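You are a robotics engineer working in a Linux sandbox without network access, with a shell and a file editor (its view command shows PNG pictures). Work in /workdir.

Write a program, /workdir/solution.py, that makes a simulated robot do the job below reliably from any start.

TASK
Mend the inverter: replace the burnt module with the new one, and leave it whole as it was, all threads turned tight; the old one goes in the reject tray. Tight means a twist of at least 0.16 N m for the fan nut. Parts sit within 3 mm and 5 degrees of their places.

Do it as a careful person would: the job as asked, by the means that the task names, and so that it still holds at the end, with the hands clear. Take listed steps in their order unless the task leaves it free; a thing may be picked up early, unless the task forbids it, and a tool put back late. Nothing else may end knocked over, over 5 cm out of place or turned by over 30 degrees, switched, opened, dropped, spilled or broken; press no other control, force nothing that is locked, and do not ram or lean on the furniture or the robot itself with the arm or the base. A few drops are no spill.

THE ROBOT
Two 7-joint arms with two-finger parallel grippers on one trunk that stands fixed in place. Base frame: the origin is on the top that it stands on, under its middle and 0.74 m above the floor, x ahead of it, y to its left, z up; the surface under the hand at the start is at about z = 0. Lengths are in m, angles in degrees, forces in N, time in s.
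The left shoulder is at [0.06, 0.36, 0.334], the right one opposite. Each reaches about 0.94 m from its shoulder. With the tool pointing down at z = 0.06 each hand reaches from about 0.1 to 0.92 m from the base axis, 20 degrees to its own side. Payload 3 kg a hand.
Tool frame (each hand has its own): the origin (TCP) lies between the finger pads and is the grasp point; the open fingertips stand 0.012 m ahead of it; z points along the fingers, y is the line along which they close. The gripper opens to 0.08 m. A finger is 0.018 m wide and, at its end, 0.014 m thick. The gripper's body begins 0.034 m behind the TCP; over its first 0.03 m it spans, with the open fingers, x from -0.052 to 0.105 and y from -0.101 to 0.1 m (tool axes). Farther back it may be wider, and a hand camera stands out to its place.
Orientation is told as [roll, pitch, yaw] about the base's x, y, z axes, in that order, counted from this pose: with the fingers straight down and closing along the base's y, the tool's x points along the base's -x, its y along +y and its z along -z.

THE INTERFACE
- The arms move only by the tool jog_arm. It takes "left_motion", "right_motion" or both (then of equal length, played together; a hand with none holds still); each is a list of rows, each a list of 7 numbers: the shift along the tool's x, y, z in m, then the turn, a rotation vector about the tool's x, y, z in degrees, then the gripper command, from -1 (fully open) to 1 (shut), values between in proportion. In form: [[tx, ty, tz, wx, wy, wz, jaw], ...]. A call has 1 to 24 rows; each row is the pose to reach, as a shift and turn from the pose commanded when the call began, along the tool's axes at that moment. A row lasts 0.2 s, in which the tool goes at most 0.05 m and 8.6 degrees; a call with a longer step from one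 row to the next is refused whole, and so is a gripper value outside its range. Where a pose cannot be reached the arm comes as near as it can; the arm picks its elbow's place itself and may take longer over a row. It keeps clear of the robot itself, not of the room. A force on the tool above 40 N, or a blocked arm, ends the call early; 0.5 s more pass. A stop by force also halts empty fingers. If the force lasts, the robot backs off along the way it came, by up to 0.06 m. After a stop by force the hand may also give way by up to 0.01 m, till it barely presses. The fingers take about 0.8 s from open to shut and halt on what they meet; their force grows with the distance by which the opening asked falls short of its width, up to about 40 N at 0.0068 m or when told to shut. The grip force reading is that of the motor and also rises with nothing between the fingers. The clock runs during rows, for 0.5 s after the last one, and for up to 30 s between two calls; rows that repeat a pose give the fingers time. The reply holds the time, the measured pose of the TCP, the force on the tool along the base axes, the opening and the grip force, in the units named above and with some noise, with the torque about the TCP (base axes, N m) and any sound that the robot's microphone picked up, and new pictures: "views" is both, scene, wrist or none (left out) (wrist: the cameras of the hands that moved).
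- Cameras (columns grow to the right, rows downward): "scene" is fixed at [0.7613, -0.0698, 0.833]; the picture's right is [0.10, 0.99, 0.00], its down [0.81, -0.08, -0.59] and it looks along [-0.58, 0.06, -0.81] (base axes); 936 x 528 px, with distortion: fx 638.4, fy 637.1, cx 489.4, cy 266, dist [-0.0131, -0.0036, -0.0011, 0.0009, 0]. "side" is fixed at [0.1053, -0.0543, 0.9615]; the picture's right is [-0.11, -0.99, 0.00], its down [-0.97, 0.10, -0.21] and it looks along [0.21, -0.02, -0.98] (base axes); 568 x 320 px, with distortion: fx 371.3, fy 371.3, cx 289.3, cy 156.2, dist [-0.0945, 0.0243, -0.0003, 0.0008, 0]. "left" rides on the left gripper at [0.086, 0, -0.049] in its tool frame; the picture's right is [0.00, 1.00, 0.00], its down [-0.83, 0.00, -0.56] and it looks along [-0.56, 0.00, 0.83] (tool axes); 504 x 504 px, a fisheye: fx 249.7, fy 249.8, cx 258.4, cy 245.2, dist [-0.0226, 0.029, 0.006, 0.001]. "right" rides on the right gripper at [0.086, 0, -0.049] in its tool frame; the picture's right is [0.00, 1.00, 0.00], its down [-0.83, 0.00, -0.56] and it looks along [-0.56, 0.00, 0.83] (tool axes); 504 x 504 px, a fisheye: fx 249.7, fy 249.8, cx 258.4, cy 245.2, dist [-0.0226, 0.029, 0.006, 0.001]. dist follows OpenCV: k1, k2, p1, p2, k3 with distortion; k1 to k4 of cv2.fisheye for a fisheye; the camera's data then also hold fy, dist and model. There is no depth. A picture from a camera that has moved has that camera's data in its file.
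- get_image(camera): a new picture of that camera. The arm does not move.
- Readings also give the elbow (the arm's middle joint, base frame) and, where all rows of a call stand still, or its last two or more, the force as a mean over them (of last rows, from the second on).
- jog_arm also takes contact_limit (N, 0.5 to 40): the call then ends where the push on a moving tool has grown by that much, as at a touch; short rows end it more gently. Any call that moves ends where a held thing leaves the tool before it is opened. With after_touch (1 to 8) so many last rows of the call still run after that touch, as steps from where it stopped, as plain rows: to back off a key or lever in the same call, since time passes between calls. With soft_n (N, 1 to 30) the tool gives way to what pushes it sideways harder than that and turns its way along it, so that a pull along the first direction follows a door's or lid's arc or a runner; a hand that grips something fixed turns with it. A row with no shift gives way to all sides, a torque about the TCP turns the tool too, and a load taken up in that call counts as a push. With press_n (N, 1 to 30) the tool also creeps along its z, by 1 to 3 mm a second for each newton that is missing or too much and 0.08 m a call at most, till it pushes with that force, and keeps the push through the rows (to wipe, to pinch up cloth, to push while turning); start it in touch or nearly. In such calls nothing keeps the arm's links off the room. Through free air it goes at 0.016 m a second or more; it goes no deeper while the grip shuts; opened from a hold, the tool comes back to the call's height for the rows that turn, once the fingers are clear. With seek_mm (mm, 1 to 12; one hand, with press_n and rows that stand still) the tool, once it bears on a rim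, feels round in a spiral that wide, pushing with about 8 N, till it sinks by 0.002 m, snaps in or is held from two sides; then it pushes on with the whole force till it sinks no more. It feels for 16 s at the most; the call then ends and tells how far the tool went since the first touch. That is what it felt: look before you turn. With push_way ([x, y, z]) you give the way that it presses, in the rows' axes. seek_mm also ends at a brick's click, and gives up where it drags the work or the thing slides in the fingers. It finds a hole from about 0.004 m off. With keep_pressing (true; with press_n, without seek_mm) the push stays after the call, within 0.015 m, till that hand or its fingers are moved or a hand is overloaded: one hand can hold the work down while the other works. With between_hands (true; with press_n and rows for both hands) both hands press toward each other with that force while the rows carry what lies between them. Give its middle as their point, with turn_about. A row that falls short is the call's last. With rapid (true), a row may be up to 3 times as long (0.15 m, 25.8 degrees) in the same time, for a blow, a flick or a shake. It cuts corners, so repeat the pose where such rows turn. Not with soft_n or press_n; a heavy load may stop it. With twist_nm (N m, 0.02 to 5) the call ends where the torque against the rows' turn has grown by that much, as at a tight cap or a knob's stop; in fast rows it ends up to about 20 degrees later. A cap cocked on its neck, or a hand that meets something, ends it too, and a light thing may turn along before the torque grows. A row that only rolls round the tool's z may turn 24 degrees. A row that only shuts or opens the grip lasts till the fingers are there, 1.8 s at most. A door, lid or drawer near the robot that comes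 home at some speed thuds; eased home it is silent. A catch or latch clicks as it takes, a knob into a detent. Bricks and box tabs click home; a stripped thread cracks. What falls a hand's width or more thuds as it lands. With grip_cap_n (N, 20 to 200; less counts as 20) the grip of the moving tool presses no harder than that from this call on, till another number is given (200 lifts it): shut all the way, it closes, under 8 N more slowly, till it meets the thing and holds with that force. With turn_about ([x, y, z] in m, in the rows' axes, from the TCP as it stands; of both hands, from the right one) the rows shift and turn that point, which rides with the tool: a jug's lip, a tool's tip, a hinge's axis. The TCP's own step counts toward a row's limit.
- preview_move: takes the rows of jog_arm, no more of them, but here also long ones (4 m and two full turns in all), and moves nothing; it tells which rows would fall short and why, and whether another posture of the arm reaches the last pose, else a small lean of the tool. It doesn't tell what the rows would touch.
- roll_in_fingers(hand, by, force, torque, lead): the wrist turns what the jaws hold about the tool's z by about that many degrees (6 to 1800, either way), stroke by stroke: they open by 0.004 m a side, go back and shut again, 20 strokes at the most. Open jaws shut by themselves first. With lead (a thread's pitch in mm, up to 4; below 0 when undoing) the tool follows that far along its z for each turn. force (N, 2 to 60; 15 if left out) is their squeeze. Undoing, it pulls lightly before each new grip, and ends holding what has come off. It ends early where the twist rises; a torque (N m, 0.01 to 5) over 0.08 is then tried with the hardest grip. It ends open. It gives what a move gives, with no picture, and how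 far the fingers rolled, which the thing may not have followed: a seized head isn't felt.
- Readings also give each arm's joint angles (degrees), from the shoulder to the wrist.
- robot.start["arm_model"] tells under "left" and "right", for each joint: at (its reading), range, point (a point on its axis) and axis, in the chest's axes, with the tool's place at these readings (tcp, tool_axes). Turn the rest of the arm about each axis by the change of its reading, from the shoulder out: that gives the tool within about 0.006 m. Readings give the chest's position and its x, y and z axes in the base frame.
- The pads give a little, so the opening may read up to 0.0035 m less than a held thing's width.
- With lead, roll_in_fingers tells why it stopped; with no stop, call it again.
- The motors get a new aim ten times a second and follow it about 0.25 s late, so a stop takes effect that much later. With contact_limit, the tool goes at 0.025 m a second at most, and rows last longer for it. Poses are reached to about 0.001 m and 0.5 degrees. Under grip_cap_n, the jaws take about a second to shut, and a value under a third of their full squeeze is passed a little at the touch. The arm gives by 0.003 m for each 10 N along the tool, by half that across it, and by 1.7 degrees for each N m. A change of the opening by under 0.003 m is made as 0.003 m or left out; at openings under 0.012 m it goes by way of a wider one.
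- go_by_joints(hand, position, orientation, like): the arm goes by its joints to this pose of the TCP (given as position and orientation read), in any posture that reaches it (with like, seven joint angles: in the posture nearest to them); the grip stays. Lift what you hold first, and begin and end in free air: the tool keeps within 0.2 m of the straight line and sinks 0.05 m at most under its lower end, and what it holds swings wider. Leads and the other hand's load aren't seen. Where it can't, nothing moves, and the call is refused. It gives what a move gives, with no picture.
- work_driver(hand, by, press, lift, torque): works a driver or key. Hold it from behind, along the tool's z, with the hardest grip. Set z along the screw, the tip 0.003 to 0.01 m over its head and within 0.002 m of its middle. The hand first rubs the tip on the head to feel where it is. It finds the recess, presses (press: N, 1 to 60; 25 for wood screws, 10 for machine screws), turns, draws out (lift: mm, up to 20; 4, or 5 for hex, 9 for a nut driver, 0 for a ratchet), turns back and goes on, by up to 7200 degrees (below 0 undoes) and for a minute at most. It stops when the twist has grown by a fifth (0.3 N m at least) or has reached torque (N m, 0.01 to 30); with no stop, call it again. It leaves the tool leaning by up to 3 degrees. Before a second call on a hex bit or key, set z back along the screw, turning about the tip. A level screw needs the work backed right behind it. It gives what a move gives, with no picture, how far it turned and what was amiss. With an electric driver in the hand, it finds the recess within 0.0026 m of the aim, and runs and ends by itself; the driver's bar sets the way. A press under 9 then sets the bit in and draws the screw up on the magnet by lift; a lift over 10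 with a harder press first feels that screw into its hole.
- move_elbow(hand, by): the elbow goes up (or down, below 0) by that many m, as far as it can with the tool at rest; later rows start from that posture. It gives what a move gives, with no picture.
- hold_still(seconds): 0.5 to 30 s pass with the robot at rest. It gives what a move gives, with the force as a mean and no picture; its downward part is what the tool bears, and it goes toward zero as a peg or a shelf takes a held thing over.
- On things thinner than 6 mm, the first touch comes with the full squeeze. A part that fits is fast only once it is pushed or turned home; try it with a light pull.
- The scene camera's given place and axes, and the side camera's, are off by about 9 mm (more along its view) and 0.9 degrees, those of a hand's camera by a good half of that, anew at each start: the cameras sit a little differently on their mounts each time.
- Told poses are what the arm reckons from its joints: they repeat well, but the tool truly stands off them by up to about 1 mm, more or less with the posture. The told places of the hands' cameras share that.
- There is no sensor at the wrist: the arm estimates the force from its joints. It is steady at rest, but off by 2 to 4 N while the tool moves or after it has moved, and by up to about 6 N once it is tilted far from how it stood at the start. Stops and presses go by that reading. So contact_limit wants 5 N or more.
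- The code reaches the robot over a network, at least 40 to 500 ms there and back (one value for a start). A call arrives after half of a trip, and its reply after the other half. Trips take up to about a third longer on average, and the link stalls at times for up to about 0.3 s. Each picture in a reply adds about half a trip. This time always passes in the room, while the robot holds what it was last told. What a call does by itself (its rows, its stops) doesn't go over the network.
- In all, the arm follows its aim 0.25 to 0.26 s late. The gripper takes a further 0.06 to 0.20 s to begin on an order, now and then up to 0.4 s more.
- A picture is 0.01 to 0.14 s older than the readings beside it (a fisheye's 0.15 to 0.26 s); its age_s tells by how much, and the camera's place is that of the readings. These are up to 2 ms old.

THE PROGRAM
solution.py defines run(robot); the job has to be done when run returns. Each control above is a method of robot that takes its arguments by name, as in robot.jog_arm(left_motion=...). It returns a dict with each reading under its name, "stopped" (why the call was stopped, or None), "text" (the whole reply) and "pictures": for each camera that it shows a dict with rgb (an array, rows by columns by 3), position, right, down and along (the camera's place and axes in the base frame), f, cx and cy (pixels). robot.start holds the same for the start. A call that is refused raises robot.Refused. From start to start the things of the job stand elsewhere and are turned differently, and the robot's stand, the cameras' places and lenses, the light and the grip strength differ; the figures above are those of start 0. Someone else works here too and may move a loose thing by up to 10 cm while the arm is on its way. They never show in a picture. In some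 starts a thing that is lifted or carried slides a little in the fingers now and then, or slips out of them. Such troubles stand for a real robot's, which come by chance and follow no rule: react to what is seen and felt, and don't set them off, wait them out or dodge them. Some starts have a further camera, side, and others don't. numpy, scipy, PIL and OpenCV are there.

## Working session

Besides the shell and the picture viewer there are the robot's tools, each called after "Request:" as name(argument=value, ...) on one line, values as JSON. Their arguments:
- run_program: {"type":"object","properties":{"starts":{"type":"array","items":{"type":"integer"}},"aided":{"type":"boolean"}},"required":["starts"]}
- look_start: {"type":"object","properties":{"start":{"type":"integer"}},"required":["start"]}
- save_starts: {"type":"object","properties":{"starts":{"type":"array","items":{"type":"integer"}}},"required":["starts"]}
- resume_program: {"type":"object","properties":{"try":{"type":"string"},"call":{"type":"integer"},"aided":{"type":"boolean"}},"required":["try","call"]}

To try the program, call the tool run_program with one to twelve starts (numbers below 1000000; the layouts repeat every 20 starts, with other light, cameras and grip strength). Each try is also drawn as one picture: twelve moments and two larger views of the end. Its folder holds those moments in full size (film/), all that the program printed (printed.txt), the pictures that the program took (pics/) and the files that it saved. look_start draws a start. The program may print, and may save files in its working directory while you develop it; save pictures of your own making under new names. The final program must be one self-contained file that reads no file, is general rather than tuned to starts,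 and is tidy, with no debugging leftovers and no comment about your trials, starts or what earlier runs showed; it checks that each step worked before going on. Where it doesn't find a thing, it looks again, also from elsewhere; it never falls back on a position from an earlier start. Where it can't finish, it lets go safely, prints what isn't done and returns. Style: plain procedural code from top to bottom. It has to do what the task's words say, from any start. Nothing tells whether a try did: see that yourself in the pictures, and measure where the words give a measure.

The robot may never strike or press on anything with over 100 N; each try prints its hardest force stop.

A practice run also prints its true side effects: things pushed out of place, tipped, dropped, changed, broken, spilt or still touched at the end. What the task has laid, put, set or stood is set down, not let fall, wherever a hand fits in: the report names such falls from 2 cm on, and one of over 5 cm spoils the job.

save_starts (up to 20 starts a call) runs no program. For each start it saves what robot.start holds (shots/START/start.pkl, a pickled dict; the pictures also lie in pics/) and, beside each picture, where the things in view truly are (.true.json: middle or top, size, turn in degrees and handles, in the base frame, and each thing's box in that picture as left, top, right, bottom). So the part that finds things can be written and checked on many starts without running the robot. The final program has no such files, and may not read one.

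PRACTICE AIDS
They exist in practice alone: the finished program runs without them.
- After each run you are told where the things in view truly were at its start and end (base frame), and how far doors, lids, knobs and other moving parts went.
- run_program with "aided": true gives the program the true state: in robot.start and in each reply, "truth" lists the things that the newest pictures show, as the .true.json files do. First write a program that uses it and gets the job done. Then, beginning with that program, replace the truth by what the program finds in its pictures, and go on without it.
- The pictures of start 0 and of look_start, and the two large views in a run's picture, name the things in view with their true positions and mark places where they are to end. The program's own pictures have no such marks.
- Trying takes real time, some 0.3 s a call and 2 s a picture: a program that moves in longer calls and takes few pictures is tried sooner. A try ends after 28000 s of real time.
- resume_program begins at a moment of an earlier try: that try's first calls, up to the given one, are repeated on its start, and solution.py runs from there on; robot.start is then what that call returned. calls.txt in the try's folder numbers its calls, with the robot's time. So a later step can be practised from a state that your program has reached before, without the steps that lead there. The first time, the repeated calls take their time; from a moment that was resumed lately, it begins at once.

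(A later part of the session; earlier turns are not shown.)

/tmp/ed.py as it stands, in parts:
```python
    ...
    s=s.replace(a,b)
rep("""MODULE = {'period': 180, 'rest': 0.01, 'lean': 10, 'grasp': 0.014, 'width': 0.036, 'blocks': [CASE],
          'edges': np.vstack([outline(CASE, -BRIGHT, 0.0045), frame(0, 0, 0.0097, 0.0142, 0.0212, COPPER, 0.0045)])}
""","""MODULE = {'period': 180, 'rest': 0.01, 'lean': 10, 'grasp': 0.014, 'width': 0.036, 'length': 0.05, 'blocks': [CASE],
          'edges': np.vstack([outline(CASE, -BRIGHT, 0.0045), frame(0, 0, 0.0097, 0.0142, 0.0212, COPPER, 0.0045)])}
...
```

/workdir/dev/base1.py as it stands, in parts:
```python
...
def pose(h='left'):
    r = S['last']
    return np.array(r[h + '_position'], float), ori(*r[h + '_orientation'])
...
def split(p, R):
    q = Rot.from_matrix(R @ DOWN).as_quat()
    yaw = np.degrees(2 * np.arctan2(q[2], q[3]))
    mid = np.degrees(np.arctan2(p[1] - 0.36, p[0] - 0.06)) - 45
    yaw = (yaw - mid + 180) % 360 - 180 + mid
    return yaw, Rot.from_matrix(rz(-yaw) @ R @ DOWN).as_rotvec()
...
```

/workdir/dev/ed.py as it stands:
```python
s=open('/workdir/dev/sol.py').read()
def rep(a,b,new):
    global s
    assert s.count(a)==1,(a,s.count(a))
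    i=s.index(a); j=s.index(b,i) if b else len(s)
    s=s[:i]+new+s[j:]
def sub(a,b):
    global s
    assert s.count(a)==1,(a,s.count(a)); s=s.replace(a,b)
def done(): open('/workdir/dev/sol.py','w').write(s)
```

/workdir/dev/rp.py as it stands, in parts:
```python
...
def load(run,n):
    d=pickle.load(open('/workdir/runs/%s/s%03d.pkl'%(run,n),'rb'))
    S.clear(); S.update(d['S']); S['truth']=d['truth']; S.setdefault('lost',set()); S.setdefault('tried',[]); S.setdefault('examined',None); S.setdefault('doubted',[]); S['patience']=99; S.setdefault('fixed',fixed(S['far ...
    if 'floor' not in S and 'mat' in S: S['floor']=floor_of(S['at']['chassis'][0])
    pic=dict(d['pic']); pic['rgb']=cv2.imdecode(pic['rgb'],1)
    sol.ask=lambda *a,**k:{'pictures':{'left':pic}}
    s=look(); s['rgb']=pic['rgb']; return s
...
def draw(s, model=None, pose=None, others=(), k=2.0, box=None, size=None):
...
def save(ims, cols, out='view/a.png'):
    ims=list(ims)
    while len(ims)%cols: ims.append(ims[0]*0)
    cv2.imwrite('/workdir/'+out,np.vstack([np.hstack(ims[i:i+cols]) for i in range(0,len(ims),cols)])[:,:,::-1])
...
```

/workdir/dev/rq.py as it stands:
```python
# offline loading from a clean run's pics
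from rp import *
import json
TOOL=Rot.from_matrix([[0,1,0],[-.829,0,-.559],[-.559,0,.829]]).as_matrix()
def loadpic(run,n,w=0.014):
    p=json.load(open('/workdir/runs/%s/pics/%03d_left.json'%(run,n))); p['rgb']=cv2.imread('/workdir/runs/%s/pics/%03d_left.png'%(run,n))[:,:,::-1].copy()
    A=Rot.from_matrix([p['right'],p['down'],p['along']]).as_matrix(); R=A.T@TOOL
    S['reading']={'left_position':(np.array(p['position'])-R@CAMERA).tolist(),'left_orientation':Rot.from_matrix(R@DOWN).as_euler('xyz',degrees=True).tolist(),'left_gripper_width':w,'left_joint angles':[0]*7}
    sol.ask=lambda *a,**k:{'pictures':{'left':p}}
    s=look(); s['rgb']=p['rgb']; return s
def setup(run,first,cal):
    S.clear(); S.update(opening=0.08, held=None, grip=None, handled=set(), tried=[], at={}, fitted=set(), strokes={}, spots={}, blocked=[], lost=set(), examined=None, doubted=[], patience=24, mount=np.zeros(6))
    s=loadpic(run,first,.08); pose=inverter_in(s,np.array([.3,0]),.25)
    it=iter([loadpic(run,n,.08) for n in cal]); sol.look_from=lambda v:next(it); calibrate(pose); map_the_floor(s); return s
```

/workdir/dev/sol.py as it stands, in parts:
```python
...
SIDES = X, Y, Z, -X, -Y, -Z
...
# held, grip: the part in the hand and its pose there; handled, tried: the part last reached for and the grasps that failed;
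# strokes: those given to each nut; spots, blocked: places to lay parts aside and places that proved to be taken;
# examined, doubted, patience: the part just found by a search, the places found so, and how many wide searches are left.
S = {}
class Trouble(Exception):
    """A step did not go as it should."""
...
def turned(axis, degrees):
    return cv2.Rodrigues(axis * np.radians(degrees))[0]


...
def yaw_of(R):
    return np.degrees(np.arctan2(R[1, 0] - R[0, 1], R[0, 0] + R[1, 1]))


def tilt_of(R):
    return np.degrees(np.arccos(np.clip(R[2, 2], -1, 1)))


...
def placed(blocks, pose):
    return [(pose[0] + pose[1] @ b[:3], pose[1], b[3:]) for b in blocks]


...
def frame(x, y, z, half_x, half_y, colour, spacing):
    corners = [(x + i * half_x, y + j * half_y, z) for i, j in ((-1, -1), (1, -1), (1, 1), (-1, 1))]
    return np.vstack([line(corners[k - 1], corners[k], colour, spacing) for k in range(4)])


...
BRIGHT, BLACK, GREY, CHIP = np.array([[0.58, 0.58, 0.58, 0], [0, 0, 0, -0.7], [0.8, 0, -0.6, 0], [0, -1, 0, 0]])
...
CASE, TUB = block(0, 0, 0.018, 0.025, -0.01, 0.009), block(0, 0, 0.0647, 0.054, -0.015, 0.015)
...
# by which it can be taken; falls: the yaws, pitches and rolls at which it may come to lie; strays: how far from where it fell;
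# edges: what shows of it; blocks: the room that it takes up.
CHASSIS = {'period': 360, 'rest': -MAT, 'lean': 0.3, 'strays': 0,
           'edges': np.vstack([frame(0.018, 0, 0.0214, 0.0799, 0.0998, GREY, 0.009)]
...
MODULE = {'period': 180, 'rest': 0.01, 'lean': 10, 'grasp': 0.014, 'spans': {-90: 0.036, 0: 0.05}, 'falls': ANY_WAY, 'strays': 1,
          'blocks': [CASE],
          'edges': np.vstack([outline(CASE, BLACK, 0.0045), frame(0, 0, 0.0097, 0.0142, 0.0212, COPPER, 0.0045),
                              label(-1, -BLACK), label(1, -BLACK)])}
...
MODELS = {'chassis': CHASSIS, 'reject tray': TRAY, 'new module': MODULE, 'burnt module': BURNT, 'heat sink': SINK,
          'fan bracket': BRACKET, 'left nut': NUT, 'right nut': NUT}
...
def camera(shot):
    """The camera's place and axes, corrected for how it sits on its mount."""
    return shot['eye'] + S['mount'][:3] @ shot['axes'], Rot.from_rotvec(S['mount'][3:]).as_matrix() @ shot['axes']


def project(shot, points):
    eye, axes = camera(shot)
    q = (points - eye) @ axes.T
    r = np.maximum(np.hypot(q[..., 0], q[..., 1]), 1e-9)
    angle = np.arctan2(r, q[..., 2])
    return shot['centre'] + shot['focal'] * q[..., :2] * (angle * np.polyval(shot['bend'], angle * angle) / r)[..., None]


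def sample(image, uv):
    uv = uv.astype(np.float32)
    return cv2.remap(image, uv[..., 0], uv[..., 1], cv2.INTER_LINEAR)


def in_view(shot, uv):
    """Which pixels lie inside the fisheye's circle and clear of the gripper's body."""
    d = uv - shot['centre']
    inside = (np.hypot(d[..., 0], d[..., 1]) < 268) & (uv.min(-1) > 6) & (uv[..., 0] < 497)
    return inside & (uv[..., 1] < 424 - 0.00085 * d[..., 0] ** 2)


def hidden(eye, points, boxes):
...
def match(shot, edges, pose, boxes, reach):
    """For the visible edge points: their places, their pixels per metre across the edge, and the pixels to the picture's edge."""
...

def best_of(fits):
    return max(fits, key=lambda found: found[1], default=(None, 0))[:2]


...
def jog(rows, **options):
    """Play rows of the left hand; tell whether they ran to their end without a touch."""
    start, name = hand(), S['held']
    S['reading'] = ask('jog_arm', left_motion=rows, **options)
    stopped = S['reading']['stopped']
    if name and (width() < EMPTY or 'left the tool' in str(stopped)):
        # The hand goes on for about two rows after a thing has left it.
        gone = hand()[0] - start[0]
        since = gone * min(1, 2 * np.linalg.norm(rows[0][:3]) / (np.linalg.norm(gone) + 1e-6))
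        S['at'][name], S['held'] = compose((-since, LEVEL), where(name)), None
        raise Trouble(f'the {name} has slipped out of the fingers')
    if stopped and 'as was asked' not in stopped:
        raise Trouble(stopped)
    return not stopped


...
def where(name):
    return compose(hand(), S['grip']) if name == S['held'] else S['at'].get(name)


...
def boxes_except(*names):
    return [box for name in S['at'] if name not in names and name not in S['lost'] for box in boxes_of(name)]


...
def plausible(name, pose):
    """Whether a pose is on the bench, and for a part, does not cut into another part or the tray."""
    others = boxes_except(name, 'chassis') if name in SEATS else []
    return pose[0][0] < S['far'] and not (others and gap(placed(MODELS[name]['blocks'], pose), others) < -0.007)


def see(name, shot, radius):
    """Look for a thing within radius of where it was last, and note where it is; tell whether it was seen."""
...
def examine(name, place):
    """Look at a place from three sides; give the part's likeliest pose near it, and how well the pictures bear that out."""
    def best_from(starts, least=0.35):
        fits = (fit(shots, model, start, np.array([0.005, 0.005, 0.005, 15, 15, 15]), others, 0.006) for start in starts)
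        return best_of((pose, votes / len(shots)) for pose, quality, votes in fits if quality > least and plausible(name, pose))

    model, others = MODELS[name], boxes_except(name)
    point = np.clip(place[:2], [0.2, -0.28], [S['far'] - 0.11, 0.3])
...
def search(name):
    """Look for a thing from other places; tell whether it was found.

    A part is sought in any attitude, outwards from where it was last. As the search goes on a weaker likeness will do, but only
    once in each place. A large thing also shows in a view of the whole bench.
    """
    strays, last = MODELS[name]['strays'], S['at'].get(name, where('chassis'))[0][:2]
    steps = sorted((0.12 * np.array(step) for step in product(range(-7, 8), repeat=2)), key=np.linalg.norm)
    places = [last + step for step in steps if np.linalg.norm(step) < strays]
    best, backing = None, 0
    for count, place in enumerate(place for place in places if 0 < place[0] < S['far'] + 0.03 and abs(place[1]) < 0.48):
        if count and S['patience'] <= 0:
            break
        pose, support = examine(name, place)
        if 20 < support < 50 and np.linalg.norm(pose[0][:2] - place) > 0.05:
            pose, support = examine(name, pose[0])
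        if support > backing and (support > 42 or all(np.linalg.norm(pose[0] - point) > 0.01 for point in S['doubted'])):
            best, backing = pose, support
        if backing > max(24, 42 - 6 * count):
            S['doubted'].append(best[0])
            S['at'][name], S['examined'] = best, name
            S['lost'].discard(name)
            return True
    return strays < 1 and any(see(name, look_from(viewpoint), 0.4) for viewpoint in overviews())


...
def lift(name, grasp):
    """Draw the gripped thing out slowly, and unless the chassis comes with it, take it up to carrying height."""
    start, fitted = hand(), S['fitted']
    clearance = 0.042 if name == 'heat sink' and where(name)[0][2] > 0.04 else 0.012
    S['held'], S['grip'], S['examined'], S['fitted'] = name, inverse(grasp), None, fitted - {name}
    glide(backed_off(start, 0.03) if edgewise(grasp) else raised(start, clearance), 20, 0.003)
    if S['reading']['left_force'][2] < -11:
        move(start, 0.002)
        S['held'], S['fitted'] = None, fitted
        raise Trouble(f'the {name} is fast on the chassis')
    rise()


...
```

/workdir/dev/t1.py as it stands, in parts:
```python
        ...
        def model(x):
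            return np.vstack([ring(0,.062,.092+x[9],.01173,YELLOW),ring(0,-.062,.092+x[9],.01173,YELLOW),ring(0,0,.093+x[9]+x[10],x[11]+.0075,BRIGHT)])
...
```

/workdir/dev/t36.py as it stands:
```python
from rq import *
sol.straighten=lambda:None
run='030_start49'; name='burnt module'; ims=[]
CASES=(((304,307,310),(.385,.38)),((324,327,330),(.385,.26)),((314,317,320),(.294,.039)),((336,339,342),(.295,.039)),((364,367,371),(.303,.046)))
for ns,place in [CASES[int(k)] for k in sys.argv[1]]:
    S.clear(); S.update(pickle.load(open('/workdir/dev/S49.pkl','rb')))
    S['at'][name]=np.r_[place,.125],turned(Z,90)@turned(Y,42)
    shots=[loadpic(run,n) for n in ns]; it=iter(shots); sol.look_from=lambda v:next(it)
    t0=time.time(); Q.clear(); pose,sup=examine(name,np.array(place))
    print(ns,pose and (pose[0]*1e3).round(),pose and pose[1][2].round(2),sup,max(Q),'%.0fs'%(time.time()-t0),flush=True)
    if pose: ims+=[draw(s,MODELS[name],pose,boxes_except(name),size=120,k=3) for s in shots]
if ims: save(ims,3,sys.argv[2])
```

```bash
cd /workdir/dev; cat > t38.py <<'E'
from rq import *
import re,glob
PATCH=np.array([[*(f*[.018,.025,.01]+d),*f] for f in SIDES if f[2]<1 for d in np.array([[x,y,z] for x in (-.009,.009) for y in (-.012,.012) for z in (-.007,)])*(1-abs(f))])
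def stat(shots,pose,others):
    out=[]
    for s in shots:
        eye=camera(s)[0]; pts=pose[0]+PATCH[:,:3]@pose[1].T; uv=project(s,pts); sight=eye-pts
        seen=in_view(s,uv)&~hidden(eye,pts,others+s['fingers'])&((PATCH[:,3:]@pose[1].T*sight).sum(1)>.2*np.linalg.norm(sight,axis=1))
        out+=list(sample(s['image'],uv[None])[0,seen,3]/np.median(s['image'][...,3]))
    return (np.median(out),len(out)) if out else (np.nan,0)
sol.straighten=lambda:None
if sys.argv[1]=='see':
  rows=[]
  for f in sorted(glob.glob('/workdir/runs/02[789]_start*/log.txt')):
    run=f.split('/')[-2]; L=open(f).read().split('\n'); k=0
    for i,l in enumerate(L):
        if l.startswith('  shot') and i+1<len(L):
            g=re.match(r'  see ((new|burnt) module) (0\.\d+) True \[(0\.[89]|1\.0)',L[i+1])
            if g and int(l.split()[1])>5 and k<5:
                k+=1; s=load(run,int(l.split()[1]))
                if see(g[1],s,0.016): rows.append(np.r_[stat([s],where(g[1]),boxes_except(g[1])),g[2]=='new'])
  rows=np.array(rows)
  for new in (0,1):
    r=rows[rows[:,2]==new]; print(new,len(r),np.nanpercentile(r[:,0],[0,50,90,95,100]).round(2),np.bincount(r[:,1].astype(int)))
else:
  C=pickle.load(open('casesM.pkl','rb'))
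  for k in map(int,sys.argv[1].split(',')):
    run,ns,name,place,tc=C[k]; shots=[load(run,n) for n in ns]; it=iter(shots); sol.look_from=lambda v:next(it)
    sol.reachable=(lambda c:lambda v:next(c))(iter([True]*len(ns)+[False]*3))
    t0=time.time(); pose,sup=examine(name,np.array(place))
    print(k,run,name,pose and (pose[0]*1e3).round(),pose and round(tilt_of(pose[1])),round(sup),tc,pose and np.round(stat(shots,pose,boxes_except(name)),2),'%.0fs'%(time.time()-t0),flush=True)
E
export OMP_NUM_THREADS=1 OPENBLAS_NUM_THREADS=1
( (python t38.py see; python t38.py 0,1,2,3,4,5,6,7,8,9,10,11,12,13,14,15,16,17,18,19,20,21,22,24) > /tmp/o1 2>&1 &  python t38.py 25,26,27,28,30,38,39,40,41,42,43,44,45,46,47,48,49,50,51,52,53 > /tmp/o2 2>&1; wait); cat /tmp/o1 /tmp/o2
```

```text
0 27 [0.32 0.46 0.53 0.54 0.77] [ 1  0  0  0 26]
1 78 [0.09 0.25 0.35 0.37 0.41] [14  0  0  0 63  0  0  0  1]
0 025_start1 new module [354. -55.  35.] 0 111 [0.354, -0.055, 0.035] [nan  0.] 2s
1 025_start1 new module [440.  91.  35.] 0 129 [0.44, 0.091, 0.035] [ 0.38 12.  ] 2s
2 025_start12 new module [354.  45.  35.] 0 117 [0.354, 0.045, 0.035] [nan  0.] 2s
3 025_start12 new module [449. 280.  35.] 1 142 [0.449, 0.28, 0.035] [ 0.34 12.  ] 2s
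4 025_start17 new module [254. -55.  36.] 0 126 [0.254, -0.055, 0.035] [nan  0.] 2s
5 025_start17 new module [391.  87.  49.] 13 131 [0.39, 0.087, 0.048] [ 0.52 12.  ] 2s
6 025_start4 new module [304.  45.  35.] 0 111 [0.304, 0.045, 0.035] [nan  0.] 1s
7 025_start4 new module [376. 367.  52.] 13 91 [0.377, 0.367, 0.051] [ 0.55 12.  ] 12s
8 025_start4 new module [439.  49.  33.] 2 114 [0.439, 0.049, 0.034] [0.45 8.  ] 2s
9 025_start4 new module [427. 101.  49.] 12 122 [0.427, 0.101, 0.049] [ 0.5 12. ] 2s
10 025_start6 new module [174. -80.  21.] 6 134 [0.175, -0.081, 0.02] [0.28 8.  ] 2s
11 026_start13 burnt module [ 319. -252.   22.] 176 57 [0.319, -0.252, 0.022] [ 0.33 20.  ] 12s
12 026_start13 burnt module [ 319. -252.   22.] 175 74 [0.319, -0.252, 0.022] [ 0.31 20.  ] 12s
13 026_start13 burnt module [ 319. -252.   22.] 177 68 [0.319, -0.252, 0.022] [ 0.34 24.  ] 12s
14 026_start13 burnt module [ 319. -251.   22.] 173 45 [0.319, -0.252, 0.022] [ 0.27 22.  ] 12s
15 026_start13 burnt module [ 319. -252.   21.] 177 60 [0.319, -0.252, 0.022] [ 0.42 22.  ] 11s
16 026_start13 burnt module [ 319. -252.   22.] 175 61 [0.319, -0.252, 0.022] [ 0.35 24.  ] 13s
17 026_start13 burnt module [ 318. -252.   21.] 179 58 [0.319, -0.252, 0.022] [ 0.38 22.  ] 12s
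18 026_start13 burnt module [ 319. -252.   22.] 177 65 [0.319, -0.252, 0.022] [ 0.33 24.  ] 12s
19 026_start17 burnt module [ 219. -382.   22.] 1 134 [0.219, -0.381, 0.022] [ 0.48 12.  ] 2s
20 026_start19 burnt module [254.  -6.  36.] 0 105 [0.254, -0.006, 0.036] [nan  0.] 1s
21 026_start19 burnt module [ 272. -118.   28.] 23 137 [0.272, -0.117, 0.028] [0.22 8.  ] 2s
22 026_start7 burnt module [ 388. -220.   21.] 4 145 [0.388, -0.22, 0.021] [0.28 8.  ] 2s
24 027_start21 new module [ 368. -210.   18.] 1 150 [] [ 0.43 12.  ] 2s
25 027_start21 new module [ 415. -233.   26.] 145 65 [] [ 0.27 20.  ] 12s
26 027_start21 new module [ 415. -233.   26.] 145 85 [] [ 0.25 24.  ] 12s
27 027_start21 new module [460. 222.  27.] 91 95 [] [ 0.32 20.  ] 12s
28 027_start21 new module [ 352. -240.   19.] 1 134 [] [ 0.4 12. ] 1s
30 027_start22 new module [85. -2. 11.] 1 151 [] [0.14 8.  ] 2s
38 027_start26 burnt module [253.  44.  37.] 0 106 [] [nan  0.] 1s
39 027_start26 burnt module [253.  44.  36.] 0 112 [] [nan  0.] 1s
40 027_start26 burnt module [253.  44.  37.] 0 103 [] [nan  0.] 1s
41 027_start26 burnt module [253.  44.  37.] 1 107 [] [nan  0.] 1s
42 027_start26 burnt module [253.  44.  37.] 1 103 [] [nan  0.] 1s
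43 027_start26 burnt module [253.  44.  36.] 2 104 [] [nan  0.] 1s
44 027_start26 burnt module [253.  44.  37.] 1 99 [] [nan  0.] 2s
45 027_start26 burnt module [253.  44.  37.] 1 111 [] [nan  0.] 2s
46 027_start27 new module [325.  14.  38.] 26 146 [] [ 0.21 14.  ] 12s
47 027_start27 new module [360.  38.  47.] 90 50 [] [ 0.24 24.  ] 12s
48 027_start27 new module [360.  38.  47.] 89 62 [] [ 0.26 28.  ] 12s
49 027_start27 new module None None 0 [] None 11s
50 027_start27 new module [439. -76.   4.] 79 17 [] [0.87 4.  ] 12s
51 027_start27 new module None None 0 [] None 11s
52 027_start27 new module None None 0 [] None 11s
53 027_start27 new module [357.   4.  37.] 6 13 [] [ 0.43 10.  ] 14s
```

```bash
cd /workdir/dev; cat > t39.py <<'E'
from rq import *
sol.straighten=lambda:None
run='030_start49'; name='burnt module'
rng=np.random.default_rng(int(sys.argv[1])); _c=sol.candidates; last=[]
def c2(*a,**k):
    r=_c(*a,**k); last[:]=r; return r
sol.candidates=c2
for k in range(6):
    S.clear(); S.update(pickle.load(open('/workdir/dev/S49.pkl','rb')))
    place=np.array([.385,.38])+rng.uniform(-.002,.002,2); h=rng.uniform(-8,8)+90*rng.choice([-1,1])
    S['at'][name]=np.r_[place,.125],turned(Z,h)@turned(Y,42*rng.choice([-1,1]))
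    shots=[loadpic(run,n) for n in (304,307,310)]; it=iter(shots); sol.look_from=lambda v:next(it)
    t0=time.time(); Q.clear(); pose,sup=examine(name,np.array(place))
    print(round(h),pose and (pose[0]*1e3).round(),pose and pose[1][2].round(2),round(sup),'ranks',[i for i,s in enumerate(last) if np.linalg.norm(s[0]-[.39,.332,.026])<.008],'%.0fs'%(time.time()-t0),flush=True)
E
export OMP_NUM_THREADS=1 OPENBLAS_NUM_THREADS=1
(python t39.py 1 > /tmp/o1 2>&1 &  python t39.py 2 > /tmp/o2 2>&1; wait); cat /tmp/o1 /tmp/o2
```

```text
84 [305.  48.  30.] [-0.01  0.09  1.  ] 25 ranks [0, 1, 8, 22] 15s
-85 [390. 332.  26.] [-1.   -0.   -0.02] 63 ranks [0, 1, 6, 9, 33] 14s
94 [390. 332.  26.] [ 1.    0.   -0.02] 62 ranks [0, 1, 2, 3, 26] 14s
-93 [390. 332.  26.] [-1.   -0.   -0.02] 63 ranks [0, 1, 12] 14s
85 [390. 332.  26.] [ 1.    0.   -0.03] 64 ranks [0, 1, 2, 8, 27] 14s
-90 [390. 332.  26.] [-1.   -0.   -0.02] 63 ranks [0, 1, 3, 4, 34] 14s
-85 [390. 332.  26.] [-1.   -0.   -0.02] 62 ranks [0, 1, 3, 8, 33] 14s
85 [390. 332.  26.] [ 1.    0.   -0.02] 63 ranks [0, 2, 3, 13, 15] 14s
-89 [390. 332.  26.] [-1.   -0.   -0.02] 62 ranks [0, 1, 2, 9, 31] 14s
-91 [390. 332.  26.] [-1.   -0.   -0.02] 62 ranks [0, 1, 5, 6, 30] 13s
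-92 [390. 332.  26.] [-1.   -0.   -0.02] 63 ranks [0, 1, 7, 33] 15s
96 [305.  48.  30.] [-0.01  0.09  1.  ] 25 ranks [0, 1, 2, 3] 13s
```

```bash
cd /workdir/dev; cat > e1.py <<'E'
from ed import *
sub("""          'blocks': [CASE],
""", """          'blocks': [CASE],
          'black': np.vstack([frame(0, 0, -0.007, 0.018, 0.025, BLACK, 0.006), frame(0, 0, -0.01, 0.009, 0.015, BLACK, 0.006)]),
""")
sub("# edges: what shows of it; blocks: the room that it takes up.\n", "# edges: what shows of it; black: points on its black faces; blocks: the room that it takes up.\n")
sub("""def best_of(fits):""", '''def black_enough(shots, model, pose, others):
    """Whether the faces that should be black are so in the pictures, for a module's outline also fits the empty socket."""
    shades = []
    for shot in shots if 'black' in model else ():
        points = pose[0] + model['black'][:, :3] @ pose[1].T
        uv = project(shot, points)
        seen = in_view(shot, uv) & ~hidden(camera(shot)[0], points, placed(model['blocks'], pose) + others + shot['fingers'])
        shades += list(sample(shot['image'], uv[None])[0, seen, 3] / np.median(shot['image'][::8, ::8, 3]))
    return len(shades) < 8 or np.median(shades) < 0.7


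def best_of(fits):''')
sub("""        return best_of((pose, votes / len(shots)) for pose, quality, votes in fits if quality > least and plausible(name, pose))
""", """        return best_of((pose, votes / len(shots)) for pose, quality, votes in fits
                       if quality > least and plausible(name, pose) and black_enough(shots, model, pose, others))
""")
sub("""    places = [last + step for step in steps if np.linalg.norm(step) < strays]
""", """    places = [S['fell'].get(name, last) + step for step in steps if np.linalg.norm(step) < strays]
    places = [last] * (strays > 0) + [place for place in places if np.linalg.norm(place - last) > 0.02]
""")
sub("""        raise Trouble(f'the {name} has slipped out of the fingers')
""", """        S['fell'][name] = where(name)[0][:2]
        raise Trouble(f'the {name} has slipped out of the fingers')
""")
sub("""        raise Trouble(f'the {name} is fast on the chassis')
""", """        raise Trouble(f'the {name} is fast on the chassis')
    S['fell'].pop(name, None)
""")
sub("lost=set(), examined=None,", "lost=set(), fell={}, examined=None,")
sub("""    A part is sought in any attitude, outwards from where it was last. As the search goes on a weaker likeness will do, but only
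    once in each place. A large thing also shows in a view of the whole bench.
""", """    A part is sought in any attitude, where it was last and then outwards from where it fell. As the search goes on a weaker
    likeness will do, but only once in each place. A large thing also shows in a view of the whole bench.
""")
sub("""# strokes: those given to each nut; spots, blocked: places to lay parts aside and places that proved to be taken;
""", """# strokes: those given to each nut; spots, blocked: places to lay parts aside and those that proved taken; fell: places of slips;
""")
done()
E
python e1.py; sed -i "s/S.setdefault('lost',set());/S.setdefault('lost',set()); S.setdefault('fell',{});/" rp.py
python - <<'E'
s=open('t38.py').read()
a=s.index('PATCH='); b=s.index('sol.straighten')
s=s[:a]+'''def stat(shots,pose,others,model=MODULE):
    shades = []
    for shot in shots:
        points = pose[0] + model['black'][:, :3] @ pose[1].T
        uv = project(shot, points)
        seen = in_view(shot, uv) & ~hidden(camera(shot)[0], points, placed(model['blocks'], pose) + others + shot['fingers'])
        shades += list(sample(shot['image'], uv[None])[0, seen, 3] / np.median(shot['image'][::8, ::8, 3]))
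    return (np.median(shades),len(shades)) if shades else (np.nan,0)
'''+s[b:]
open('t38.py','w').write(s)
E
export OMP_NUM_THREADS=1 OPENBLAS_NUM_THREADS=1
( (python t39.py 1; python t36.py 01234 view/a.png; python t38.py 0,1,2,3,4,5,6,7,8,9,10,11,12,13,14,19,20,21,22,24) > /tmp/o1 2>&1 &  (python t39.py 2; python t38.py see; python t38.py 25,26,27,28,30,38,40,44,46,47,48,49,50,51,52,53) > /tmp/o2 2>&1; wait); cat /tmp/o1 /tmp/o2
```

```text
84 [305.  48.  30.] [-0.01  0.09  1.  ] 25 ranks [0, 1, 8, 22] 13s
-85 [390. 332.  26.] [-1.   -0.   -0.02] 63 ranks [0, 1, 6, 9, 33] 12s
94 [390. 332.  26.] [ 1.    0.   -0.02] 62 ranks [0, 1, 2, 3, 26] 13s
-93 [390. 332.  26.] [-1.   -0.   -0.02] 63 ranks [0, 1, 12] 15s
85 [390. 332.  26.] [ 1.    0.   -0.03] 64 ranks [0, 1, 2, 8, 27] 16s
-90 [390. 332.  26.] [-1.   -0.   -0.02] 63 ranks [0, 1, 3, 4, 34] 12s
(304, 307, 310) [390. 332.  26.] [ 1.    0.   -0.02] 62.0 0.71 14s
(324, 327, 330) [296.  39.  22.] [ 0.01 -0.04  1.  ] 31.666666666666668 0.79 15s
(314, 317, 320) [304.  54.  20.] [ 0.06 -0.05  1.  ] 17.333333333333332 0.85 13s
(336, 339, 342) [265.  47.  23.] [ 0.77 -0.01 -0.63] 14.666666666666666 0.56 13s
(364, 367, 371) [304.  31.  20.] [-0.05  0.02  1.  ] 14.333333333333334 0.5 13s
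0 025_start1 new module [354. -55.  35.] 0 111 [0.354, -0.055, 0.035] [nan  0.] 2s
1 025_start1 new module [440.  91.  35.] 0 129 [0.44, 0.091, 0.035] [ 0.34 34.  ] 2s
2 025_start12 new module [354.  45.  35.] 0 117 [0.354, 0.045, 0.035] [nan  0.] 2s
3 025_start12 new module [449. 280.  35.] 1 142 [0.449, 0.28, 0.035] [ 0.38 36.  ] 2s
4 025_start17 new module [254. -55.  36.] 0 126 [0.254, -0.055, 0.035] [nan  0.] 2s
5 025_start17 new module [391.  87.  49.] 13 131 [0.39, 0.087, 0.048] [ 0.49 36.  ] 1s
6 025_start4 new module [304.  45.  35.] 0 111 [0.304, 0.045, 0.035] [nan  0.] 1s
7 025_start4 new module [376. 367.  52.] 13 91 [0.377, 0.367, 0.051] [ 0.43 34.  ] 15s
8 025_start4 new module [439.  49.  33.] 2 114 [0.439, 0.049, 0.034] [ 0.36 42.  ] 2s
9 025_start4 new module [427. 101.  49.] 12 122 [0.427, 0.101, 0.049] [ 0.36 28.  ] 2s
10 025_start6 new module [174. -80.  21.] 6 134 [0.175, -0.081, 0.02] [ 0.44 42.  ] 2s
11 026_start13 burnt module [ 319. -252.   22.] 176 57 [0.319, -0.252, 0.022] [ 0.35 88.  ] 15s
12 026_start13 burnt module [ 319. -252.   22.] 175 74 [0.319, -0.252, 0.022] [ 0.38 74.  ] 15s
13 026_start13 burnt module [ 319. -252.   22.] 177 68 [0.319, -0.252, 0.022] [ 0.38 82.  ] 14s
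14 026_start13 burnt module [ 319. -251.   22.] 173 45 [0.319, -0.252, 0.022] [ 0.28 78.  ] 13s
19 026_start17 burnt module [ 219. -382.   22.] 1 134 [0.219, -0.381, 0.022] [ 0.65 36.  ] 2s
20 026_start19 burnt module [254.  -6.  36.] 0 105 [0.254, -0.006, 0.036] [nan  0.] 1s
21 026_start19 burnt module [ 272. -118.   28.] 23 137 [0.272, -0.117, 0.028] [ 0.48 42.  ] 1s
22 026_start7 burnt module [ 388. -220.   21.] 4 145 [0.388, -0.22, 0.021] [ 0.34 26.  ] 2s
24 027_start21 new module [ 368. -210.   18.] 1 150 [] [ 0.48 36.  ] 2s
-85 [390. 332.  26.] [-1.   -0.   -0.02] 62 ranks [0, 1, 3, 8, 33] 13s
85 [390. 332.  26.] [ 1.    0.   -0.02] 63 ranks [0, 2, 3, 13, 15] 14s
-89 [390. 332.  26.] [-1.   -0.   -0.02] 62 ranks [0, 1, 2, 9, 31] 13s
-91 [390. 332.  26.] [-1.   -0.   -0.02] 62 ranks [0, 1, 5, 6, 30] 15s
-92 [390. 332.  26.] [-1.   -0.   -0.02] 63 ranks [0, 1, 7, 33] 15s
96 [305.  48.  30.] [-0.01  0.09  1.  ] 25 ranks [0, 1, 2, 3] 14s
0 27 [0.32 0.46 0.53 0.53 0.56] [ 1  0  0  0  0  0 25  0  0  0  0  0  0  0  0  0  0  0  0  0  0  0  0  0
  1]
1 78 [0.1  0.27 0.54 0.61 0.72] [ 2  0  0  0  0  0 45  0 26  0  0  0  0  0  5]
25 027_start21 new module [ 415. -233.   26.] 145 65 [] [ 0.29 76.  ] 15s
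26 027_start21 new module [ 415. -233.   26.] 145 85 [] [ 0.26 90.  ] 12s
27 027_start21 new module [460. 222.  27.] 91 95 [] [ 0.31 58.  ] 15s
28 027_start21 new module [ 352. -240.   19.] 1 134 [] [ 0.46 36.  ] 1s
30 027_start22 new module [85. -2. 11.] 1 151 [] [ 0.31 36.  ] 1s
38 027_start26 burnt module [253.  44.  37.] 0 106 [] [nan  0.] 1s
40 027_start26 burnt module [253.  44.  37.] 0 103 [] [nan  0.] 1s
44 027_start26 burnt module [253.  44.  37.] 1 99 [] [nan  0.] 2s
46 027_start27 new module [325.  14.  38.] 26 146 [] [ 0.26 42.  ] 15s
47 027_start27 new module [360.  38.  47.] 90 50 [] [ 0.23 58.  ] 15s
48 027_start27 new module [360.  38.  47.] 89 62 [] [ 0.25 58.  ] 14s
49 027_start27 new module None None 0 [] None 13s
50 027_start27 new module [436. -83.   6.] 11 19 [] [nan  0.] 15s
51 027_start27 new module None None 0 [] None 14s
52 027_start27 new module None None 0 [] None 13s
53 027_start27 new module [357.   4.  37.] 6 13 [] [ 0.49 18.  ] 13s
```

```bash
cd /workdir/dev; cat > e1.py <<'E'
from ed import *
rep("def black_enough(", "def best_of(fits):", '''def black_enough(shots, model, pose, others):
    """Whether the faces that should be black show and are so, for a module's outline also fits the empty socket."""
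    points, shades = pose[0] + model['black'][:, :3] @ pose[1].T, []
    for shot in shots:
        uv = project(shot, points)
        seen = in_view(shot, uv) & ~hidden(camera(shot)[0], points, placed(model['blocks'], pose) + others + shot['fingers'])
        shades += list(sample(shot['image'], uv[None])[0, seen, 3] / np.median(shot['image'][::8, ::8, 3]))
    return len(shades) >= 8 and np.median(shades) < 0.7


''')
sub("""        return best_of((pose, votes / len(shots)) for pose, quality, votes in fits
                       if quality > least and plausible(name, pose) and black_enough(shots, model, pose, others))
""", """        found = ((pose, votes / len(shots)) for pose, quality, votes in fits if quality > least and plausible(name, pose))
        return best_of((pose, support) for pose, support in found
                       if support > 60 or 'black' not in model or black_enough(shots, model, pose, others))
""")
done()
E
python e1.py
export OMP_NUM_THREADS=1 OPENBLAS_NUM_THREADS=1
( (python t39.py 1; python t36.py 01234 view/a.png; python t38.py 11,14,47) > /tmp/o1 2>&1 &  (python t39.py 2; python t38.py 25,48,50,53,7,46) > /tmp/o2 2>&1; wait); cat /tmp/o1 /tmp/o2
```

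```text
84 [305.  48.  30.] [-0.01  0.09  1.  ] 25 ranks [0, 1, 8, 22] 15s
-85 [390. 332.  26.] [-1.   -0.   -0.02] 63 ranks [0, 1, 6, 9, 33] 15s
94 [390. 332.  26.] [ 1.    0.   -0.02] 62 ranks [0, 1, 2, 3, 26] 14s
-93 [390. 332.  26.] [-1.   -0.   -0.02] 63 ranks [0, 1, 12] 13s
85 [390. 332.  26.] [ 1.    0.   -0.03] 64 ranks [0, 1, 2, 8, 27] 14s
-90 [390. 332.  26.] [-1.   -0.   -0.02] 63 ranks [0, 1, 3, 4, 34] 13s
(304, 307, 310) [390. 332.  26.] [ 1.    0.   -0.02] 62.0 0.71 14s
(324, 327, 330) None None 0 0.69 12s
(314, 317, 320) None None 0 0.85 14s
(336, 339, 342) [265.  47.  23.] [ 0.77 -0.01 -0.63] 14.666666666666666 0.56 15s
(364, 367, 371) [370. 105.  39.] [-0.92  0.31  0.25] 9.0 0.48 14s
11 026_start13 burnt module [ 319. -252.   22.] 176 57 [0.319, -0.252, 0.022] [ 0.35 88.  ] 14s
14 026_start13 burnt module [ 319. -251.   22.] 173 45 [0.319, -0.252, 0.022] [ 0.28 78.  ] 13s
47 027_start27 new module [360.  38.  47.] 90 50 [] [ 0.23 58.  ] 13s
-85 [390. 332.  26.] [-1.   -0.   -0.02] 62 ranks [0, 1, 3, 8, 33] 15s
85 [390. 332.  26.] [ 1.    0.   -0.02] 63 ranks [0, 2, 3, 13, 15] 14s
-89 [390. 332.  26.] [-1.   -0.   -0.02] 62 ranks [0, 1, 2, 9, 31] 14s
-91 [390. 332.  26.] [-1.   -0.   -0.02] 62 ranks [0, 1, 5, 6, 30] 15s
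-92 [390. 332.  26.] [-1.   -0.   -0.02] 63 ranks [0, 1, 7, 33] 14s
96 [305.  48.  30.] [-0.01  0.09  1.  ] 25 ranks [0, 1, 2, 3] 15s
25 027_start21 new module [ 415. -233.   26.] 145 65 [] [ 0.29 76.  ] 15s
48 027_start27 new module [360.  38.  47.] 89 62 [] [ 0.25 58.  ] 14s
50 027_start27 new module None None 0 [] None 13s
53 027_start27 new module [357.   4.  37.] 6 13 [] [ 0.49 18.  ] 15s
7 025_start4 new module [376. 367.  52.] 13 91 [0.377, 0.367, 0.051] [ 0.43 34.  ] 14s
46 027_start27 new module [325.  14.  38.] 26 146 [] [ 0.26 42.  ] 13s
```

```bash
cd /workdir/dev; cat > t40.py <<'E'
from rq import *
sol.straighten=lambda:None
run='030_start49'; name='burnt module'
rng=np.random.default_rng(1); _c=sol.candidates; last=[]
_ff=sol.fit
def f2(shots,model,pose,*a):
    r=_ff(shots,model,pose,*a)
    if np.linalg.norm(pose[0]-[.39,.332,.026])<.012 or r[2]>45: print('  from',(pose[0]*1e3).round(),pose[1][2].round(2),round(yaw_of(pose[1])),'->',(r[0][0]*1e3).round(),r[0][1][2].round(2),round(r[1],2),round(r[2]/3),plausible(name,r[0]),black_enough(shots,model,r[0],a[1]))
    return r
sol.fit=f2
S.clear(); S.update(pickle.load(open('/workdir/dev/S49.pkl','rb')))
place=np.array([.385,.38])+rng.uniform(-.002,.002,2); h=rng.uniform(-8,8)+90*rng.choice([-1,1])
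S['at'][name]=np.r_[place,.125],turned(Z,h)@turned(Y,42*rng.choice([-1,1]))
shots=[loadpic(run,n) for n in (304,307,310)]; it=iter(shots); sol.look_from=lambda v:next(it)
pose,sup=examine(name,np.array(place)); print(pose,sup)
save([draw(s,MODELS[name],pose,boxes_except(name),size=80,k=5) for s in shots],3)
E
python t40.py
```

```text
  from [304.  45.  35.] [0. 0. 1.] 0 -> [305.  47.  29.] [-0.01  0.07  1.  ] 0.52 22 True True
  from [389. 324.  18.] [0. 0. 1.] 71 -> [387. 324.  19.] [-0.13  0.03  0.99] 0.29 -9 False True
  from [395. 332.  18.] [0. 0. 1.] 98 -> [393. 332.  22.] [0.08 0.13 0.99] 0.12 -45 True True
  from [304.  45.  35.] [0. 0. 1.] 0 -> [305.  47.  29.] [-0.01  0.07  1.  ] 0.52 22 True True
  from [389. 324.  18.] [0. 0. 1.] 71 -> [387. 324.  19.] [-0.13  0.03  0.99] 0.29 -9 False True
  from [395. 332.  18.] [0. 0. 1.] 98 -> [393. 332.  22.] [0.08 0.13 0.99] 0.12 -45 True True
  from [391. 336.  31.] [0.38 0.   0.92] -111 -> [390. 336.  28.] [ 0.54 -0.03  0.84] 0.31 -5 True True
  from [391. 330.  27.] [-0.92  0.   -0.38] 84 -> [389. 329.  27.] [-0.96 -0.   -0.29] 0.44 15 True True
  from [383. 336.  23.] [-0. -1. -0.] -13 -> [383. 333.  21.] [ 0.01 -1.   -0.01] 0.39 9 True True
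  from [389. 334.  15.] [ 0.    0.38 -0.92] -81 -> [389. 335.  17.] [ 0.01  0.44 -0.9 ] 0.26 -9 True True
  from [385. 328.  27.] [ 0.92  0.   -0.38] -111 -> [389. 330.  27.] [ 0.97  0.01 -0.24] 0.49 21 True True
  from [393. 324.  23.] [-0.65 -0.71 -0.27] 36 -> [392. 324.  19.] [-0.6  -0.75 -0.27] 0.32 -2 True True
  from [391. 336.  31.] [ 0.38  0.   -0.92] 69 -> [390. 335.  28.] [ 0.54  0.03 -0.84] 0.28 -7 True True
  from [391. 330.  27.] [-0.92 -0.    0.38] -96 -> [389. 330.  27.] [-0.88 -0.02  0.47] 0.24 -19 True False
  from [383. 336.  23.] [-0.  1.  0.] -13 -> [383. 332.  21.] [0.02 1.   0.02] 0.38 7 True True
  from [389. 334.  15.] [ 0.   -0.38  0.92] -81 -> [390. 333.  19.] [-0.04 -0.38  0.93] 0.16 -38 True True
  from [385. 328.  27.] [ 0.92 -0.    0.38] 69 -> [388. 329.  27.] [ 0.97 -0.01  0.24] 0.3 -7 True True
  from [393. 324.  23.] [-0.65  0.71  0.27] -50 -> [392. 323.  19.] [-0.5   0.82  0.26] 0.18 -28 True True
  from [305.  47.  29.] [-0.01 -0.21  0.98] -2 -> [304.  51.  27.] [ 0.05 -0.24  0.97] 0.49 16 True False
  from [293.  48.  30.] [-0.01  0.07  1.  ] -2 -> [297.  44.  25.] [0.15 0.04 0.99] 0.52 18 True False
  from [300.  47.  29.] [-0.01  0.07  1.  ] -2 -> [297.  44.  25.] [0.16 0.03 0.99] 0.55 22 True False
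  from [305.  52.  30.] [-0.01  0.07  1.  ] -2 -> [305.  48.  30.] [-0.01  0.09  1.  ] 0.55 25 True True
  from [305.  59.  30.] [-0.01  0.07  1.  ] -2 -> [304.  61.  28.] [-0.05 -0.04  1.  ] 0.55 21 True False
  from [305.  48.  30.] [-0.01 -0.19  0.98] -1 -> [304.  52.  27.] [ 0.05 -0.24  0.97] 0.49 16 True False
  from [293.  48.  30.] [-0.01  0.09  1.  ] -1 -> [296.  45.  22.] [0.03 0.07 1.  ] 0.58 21 True False
  from [300.  48.  30.] [-0.01  0.09  1.  ] -1 -> [298.  45.  25.] [0.17 0.03 0.99] 0.54 21 True False
  from [310.  48.  30.] [-0.01  0.09  1.  ] -1 -> [310.  47.  26.] [0.03 0.19 0.98] 0.5 19 True True
  from [305.  43.  29.] [-0.01  0.09  1.  ] -1 -> [303.  43.  27.] [-0.14  0.11  0.98] 0.5 18 True False
  from [305.  53.  30.] [-0.01  0.09  1.  ] -1 -> [304.  50.  28.] [-0.03  0.21  0.98] 0.46 17 True True
  from [305.  60.  31.] [-0.01  0.09  1.  ] -1 -> [304.  61.  28.] [-0.05 -0.04  1.  ] 0.55 21 True False
(array([0.30520974, 0.04825216, 0.02962046]), array([[ 0.99974985,  0.02092274,  0.0079036 ],
       [-0.02015519,  0.99599196, -0.08714229],
       [-0.00969518,  0.08696119,  0.99616452]])) 25.0
```

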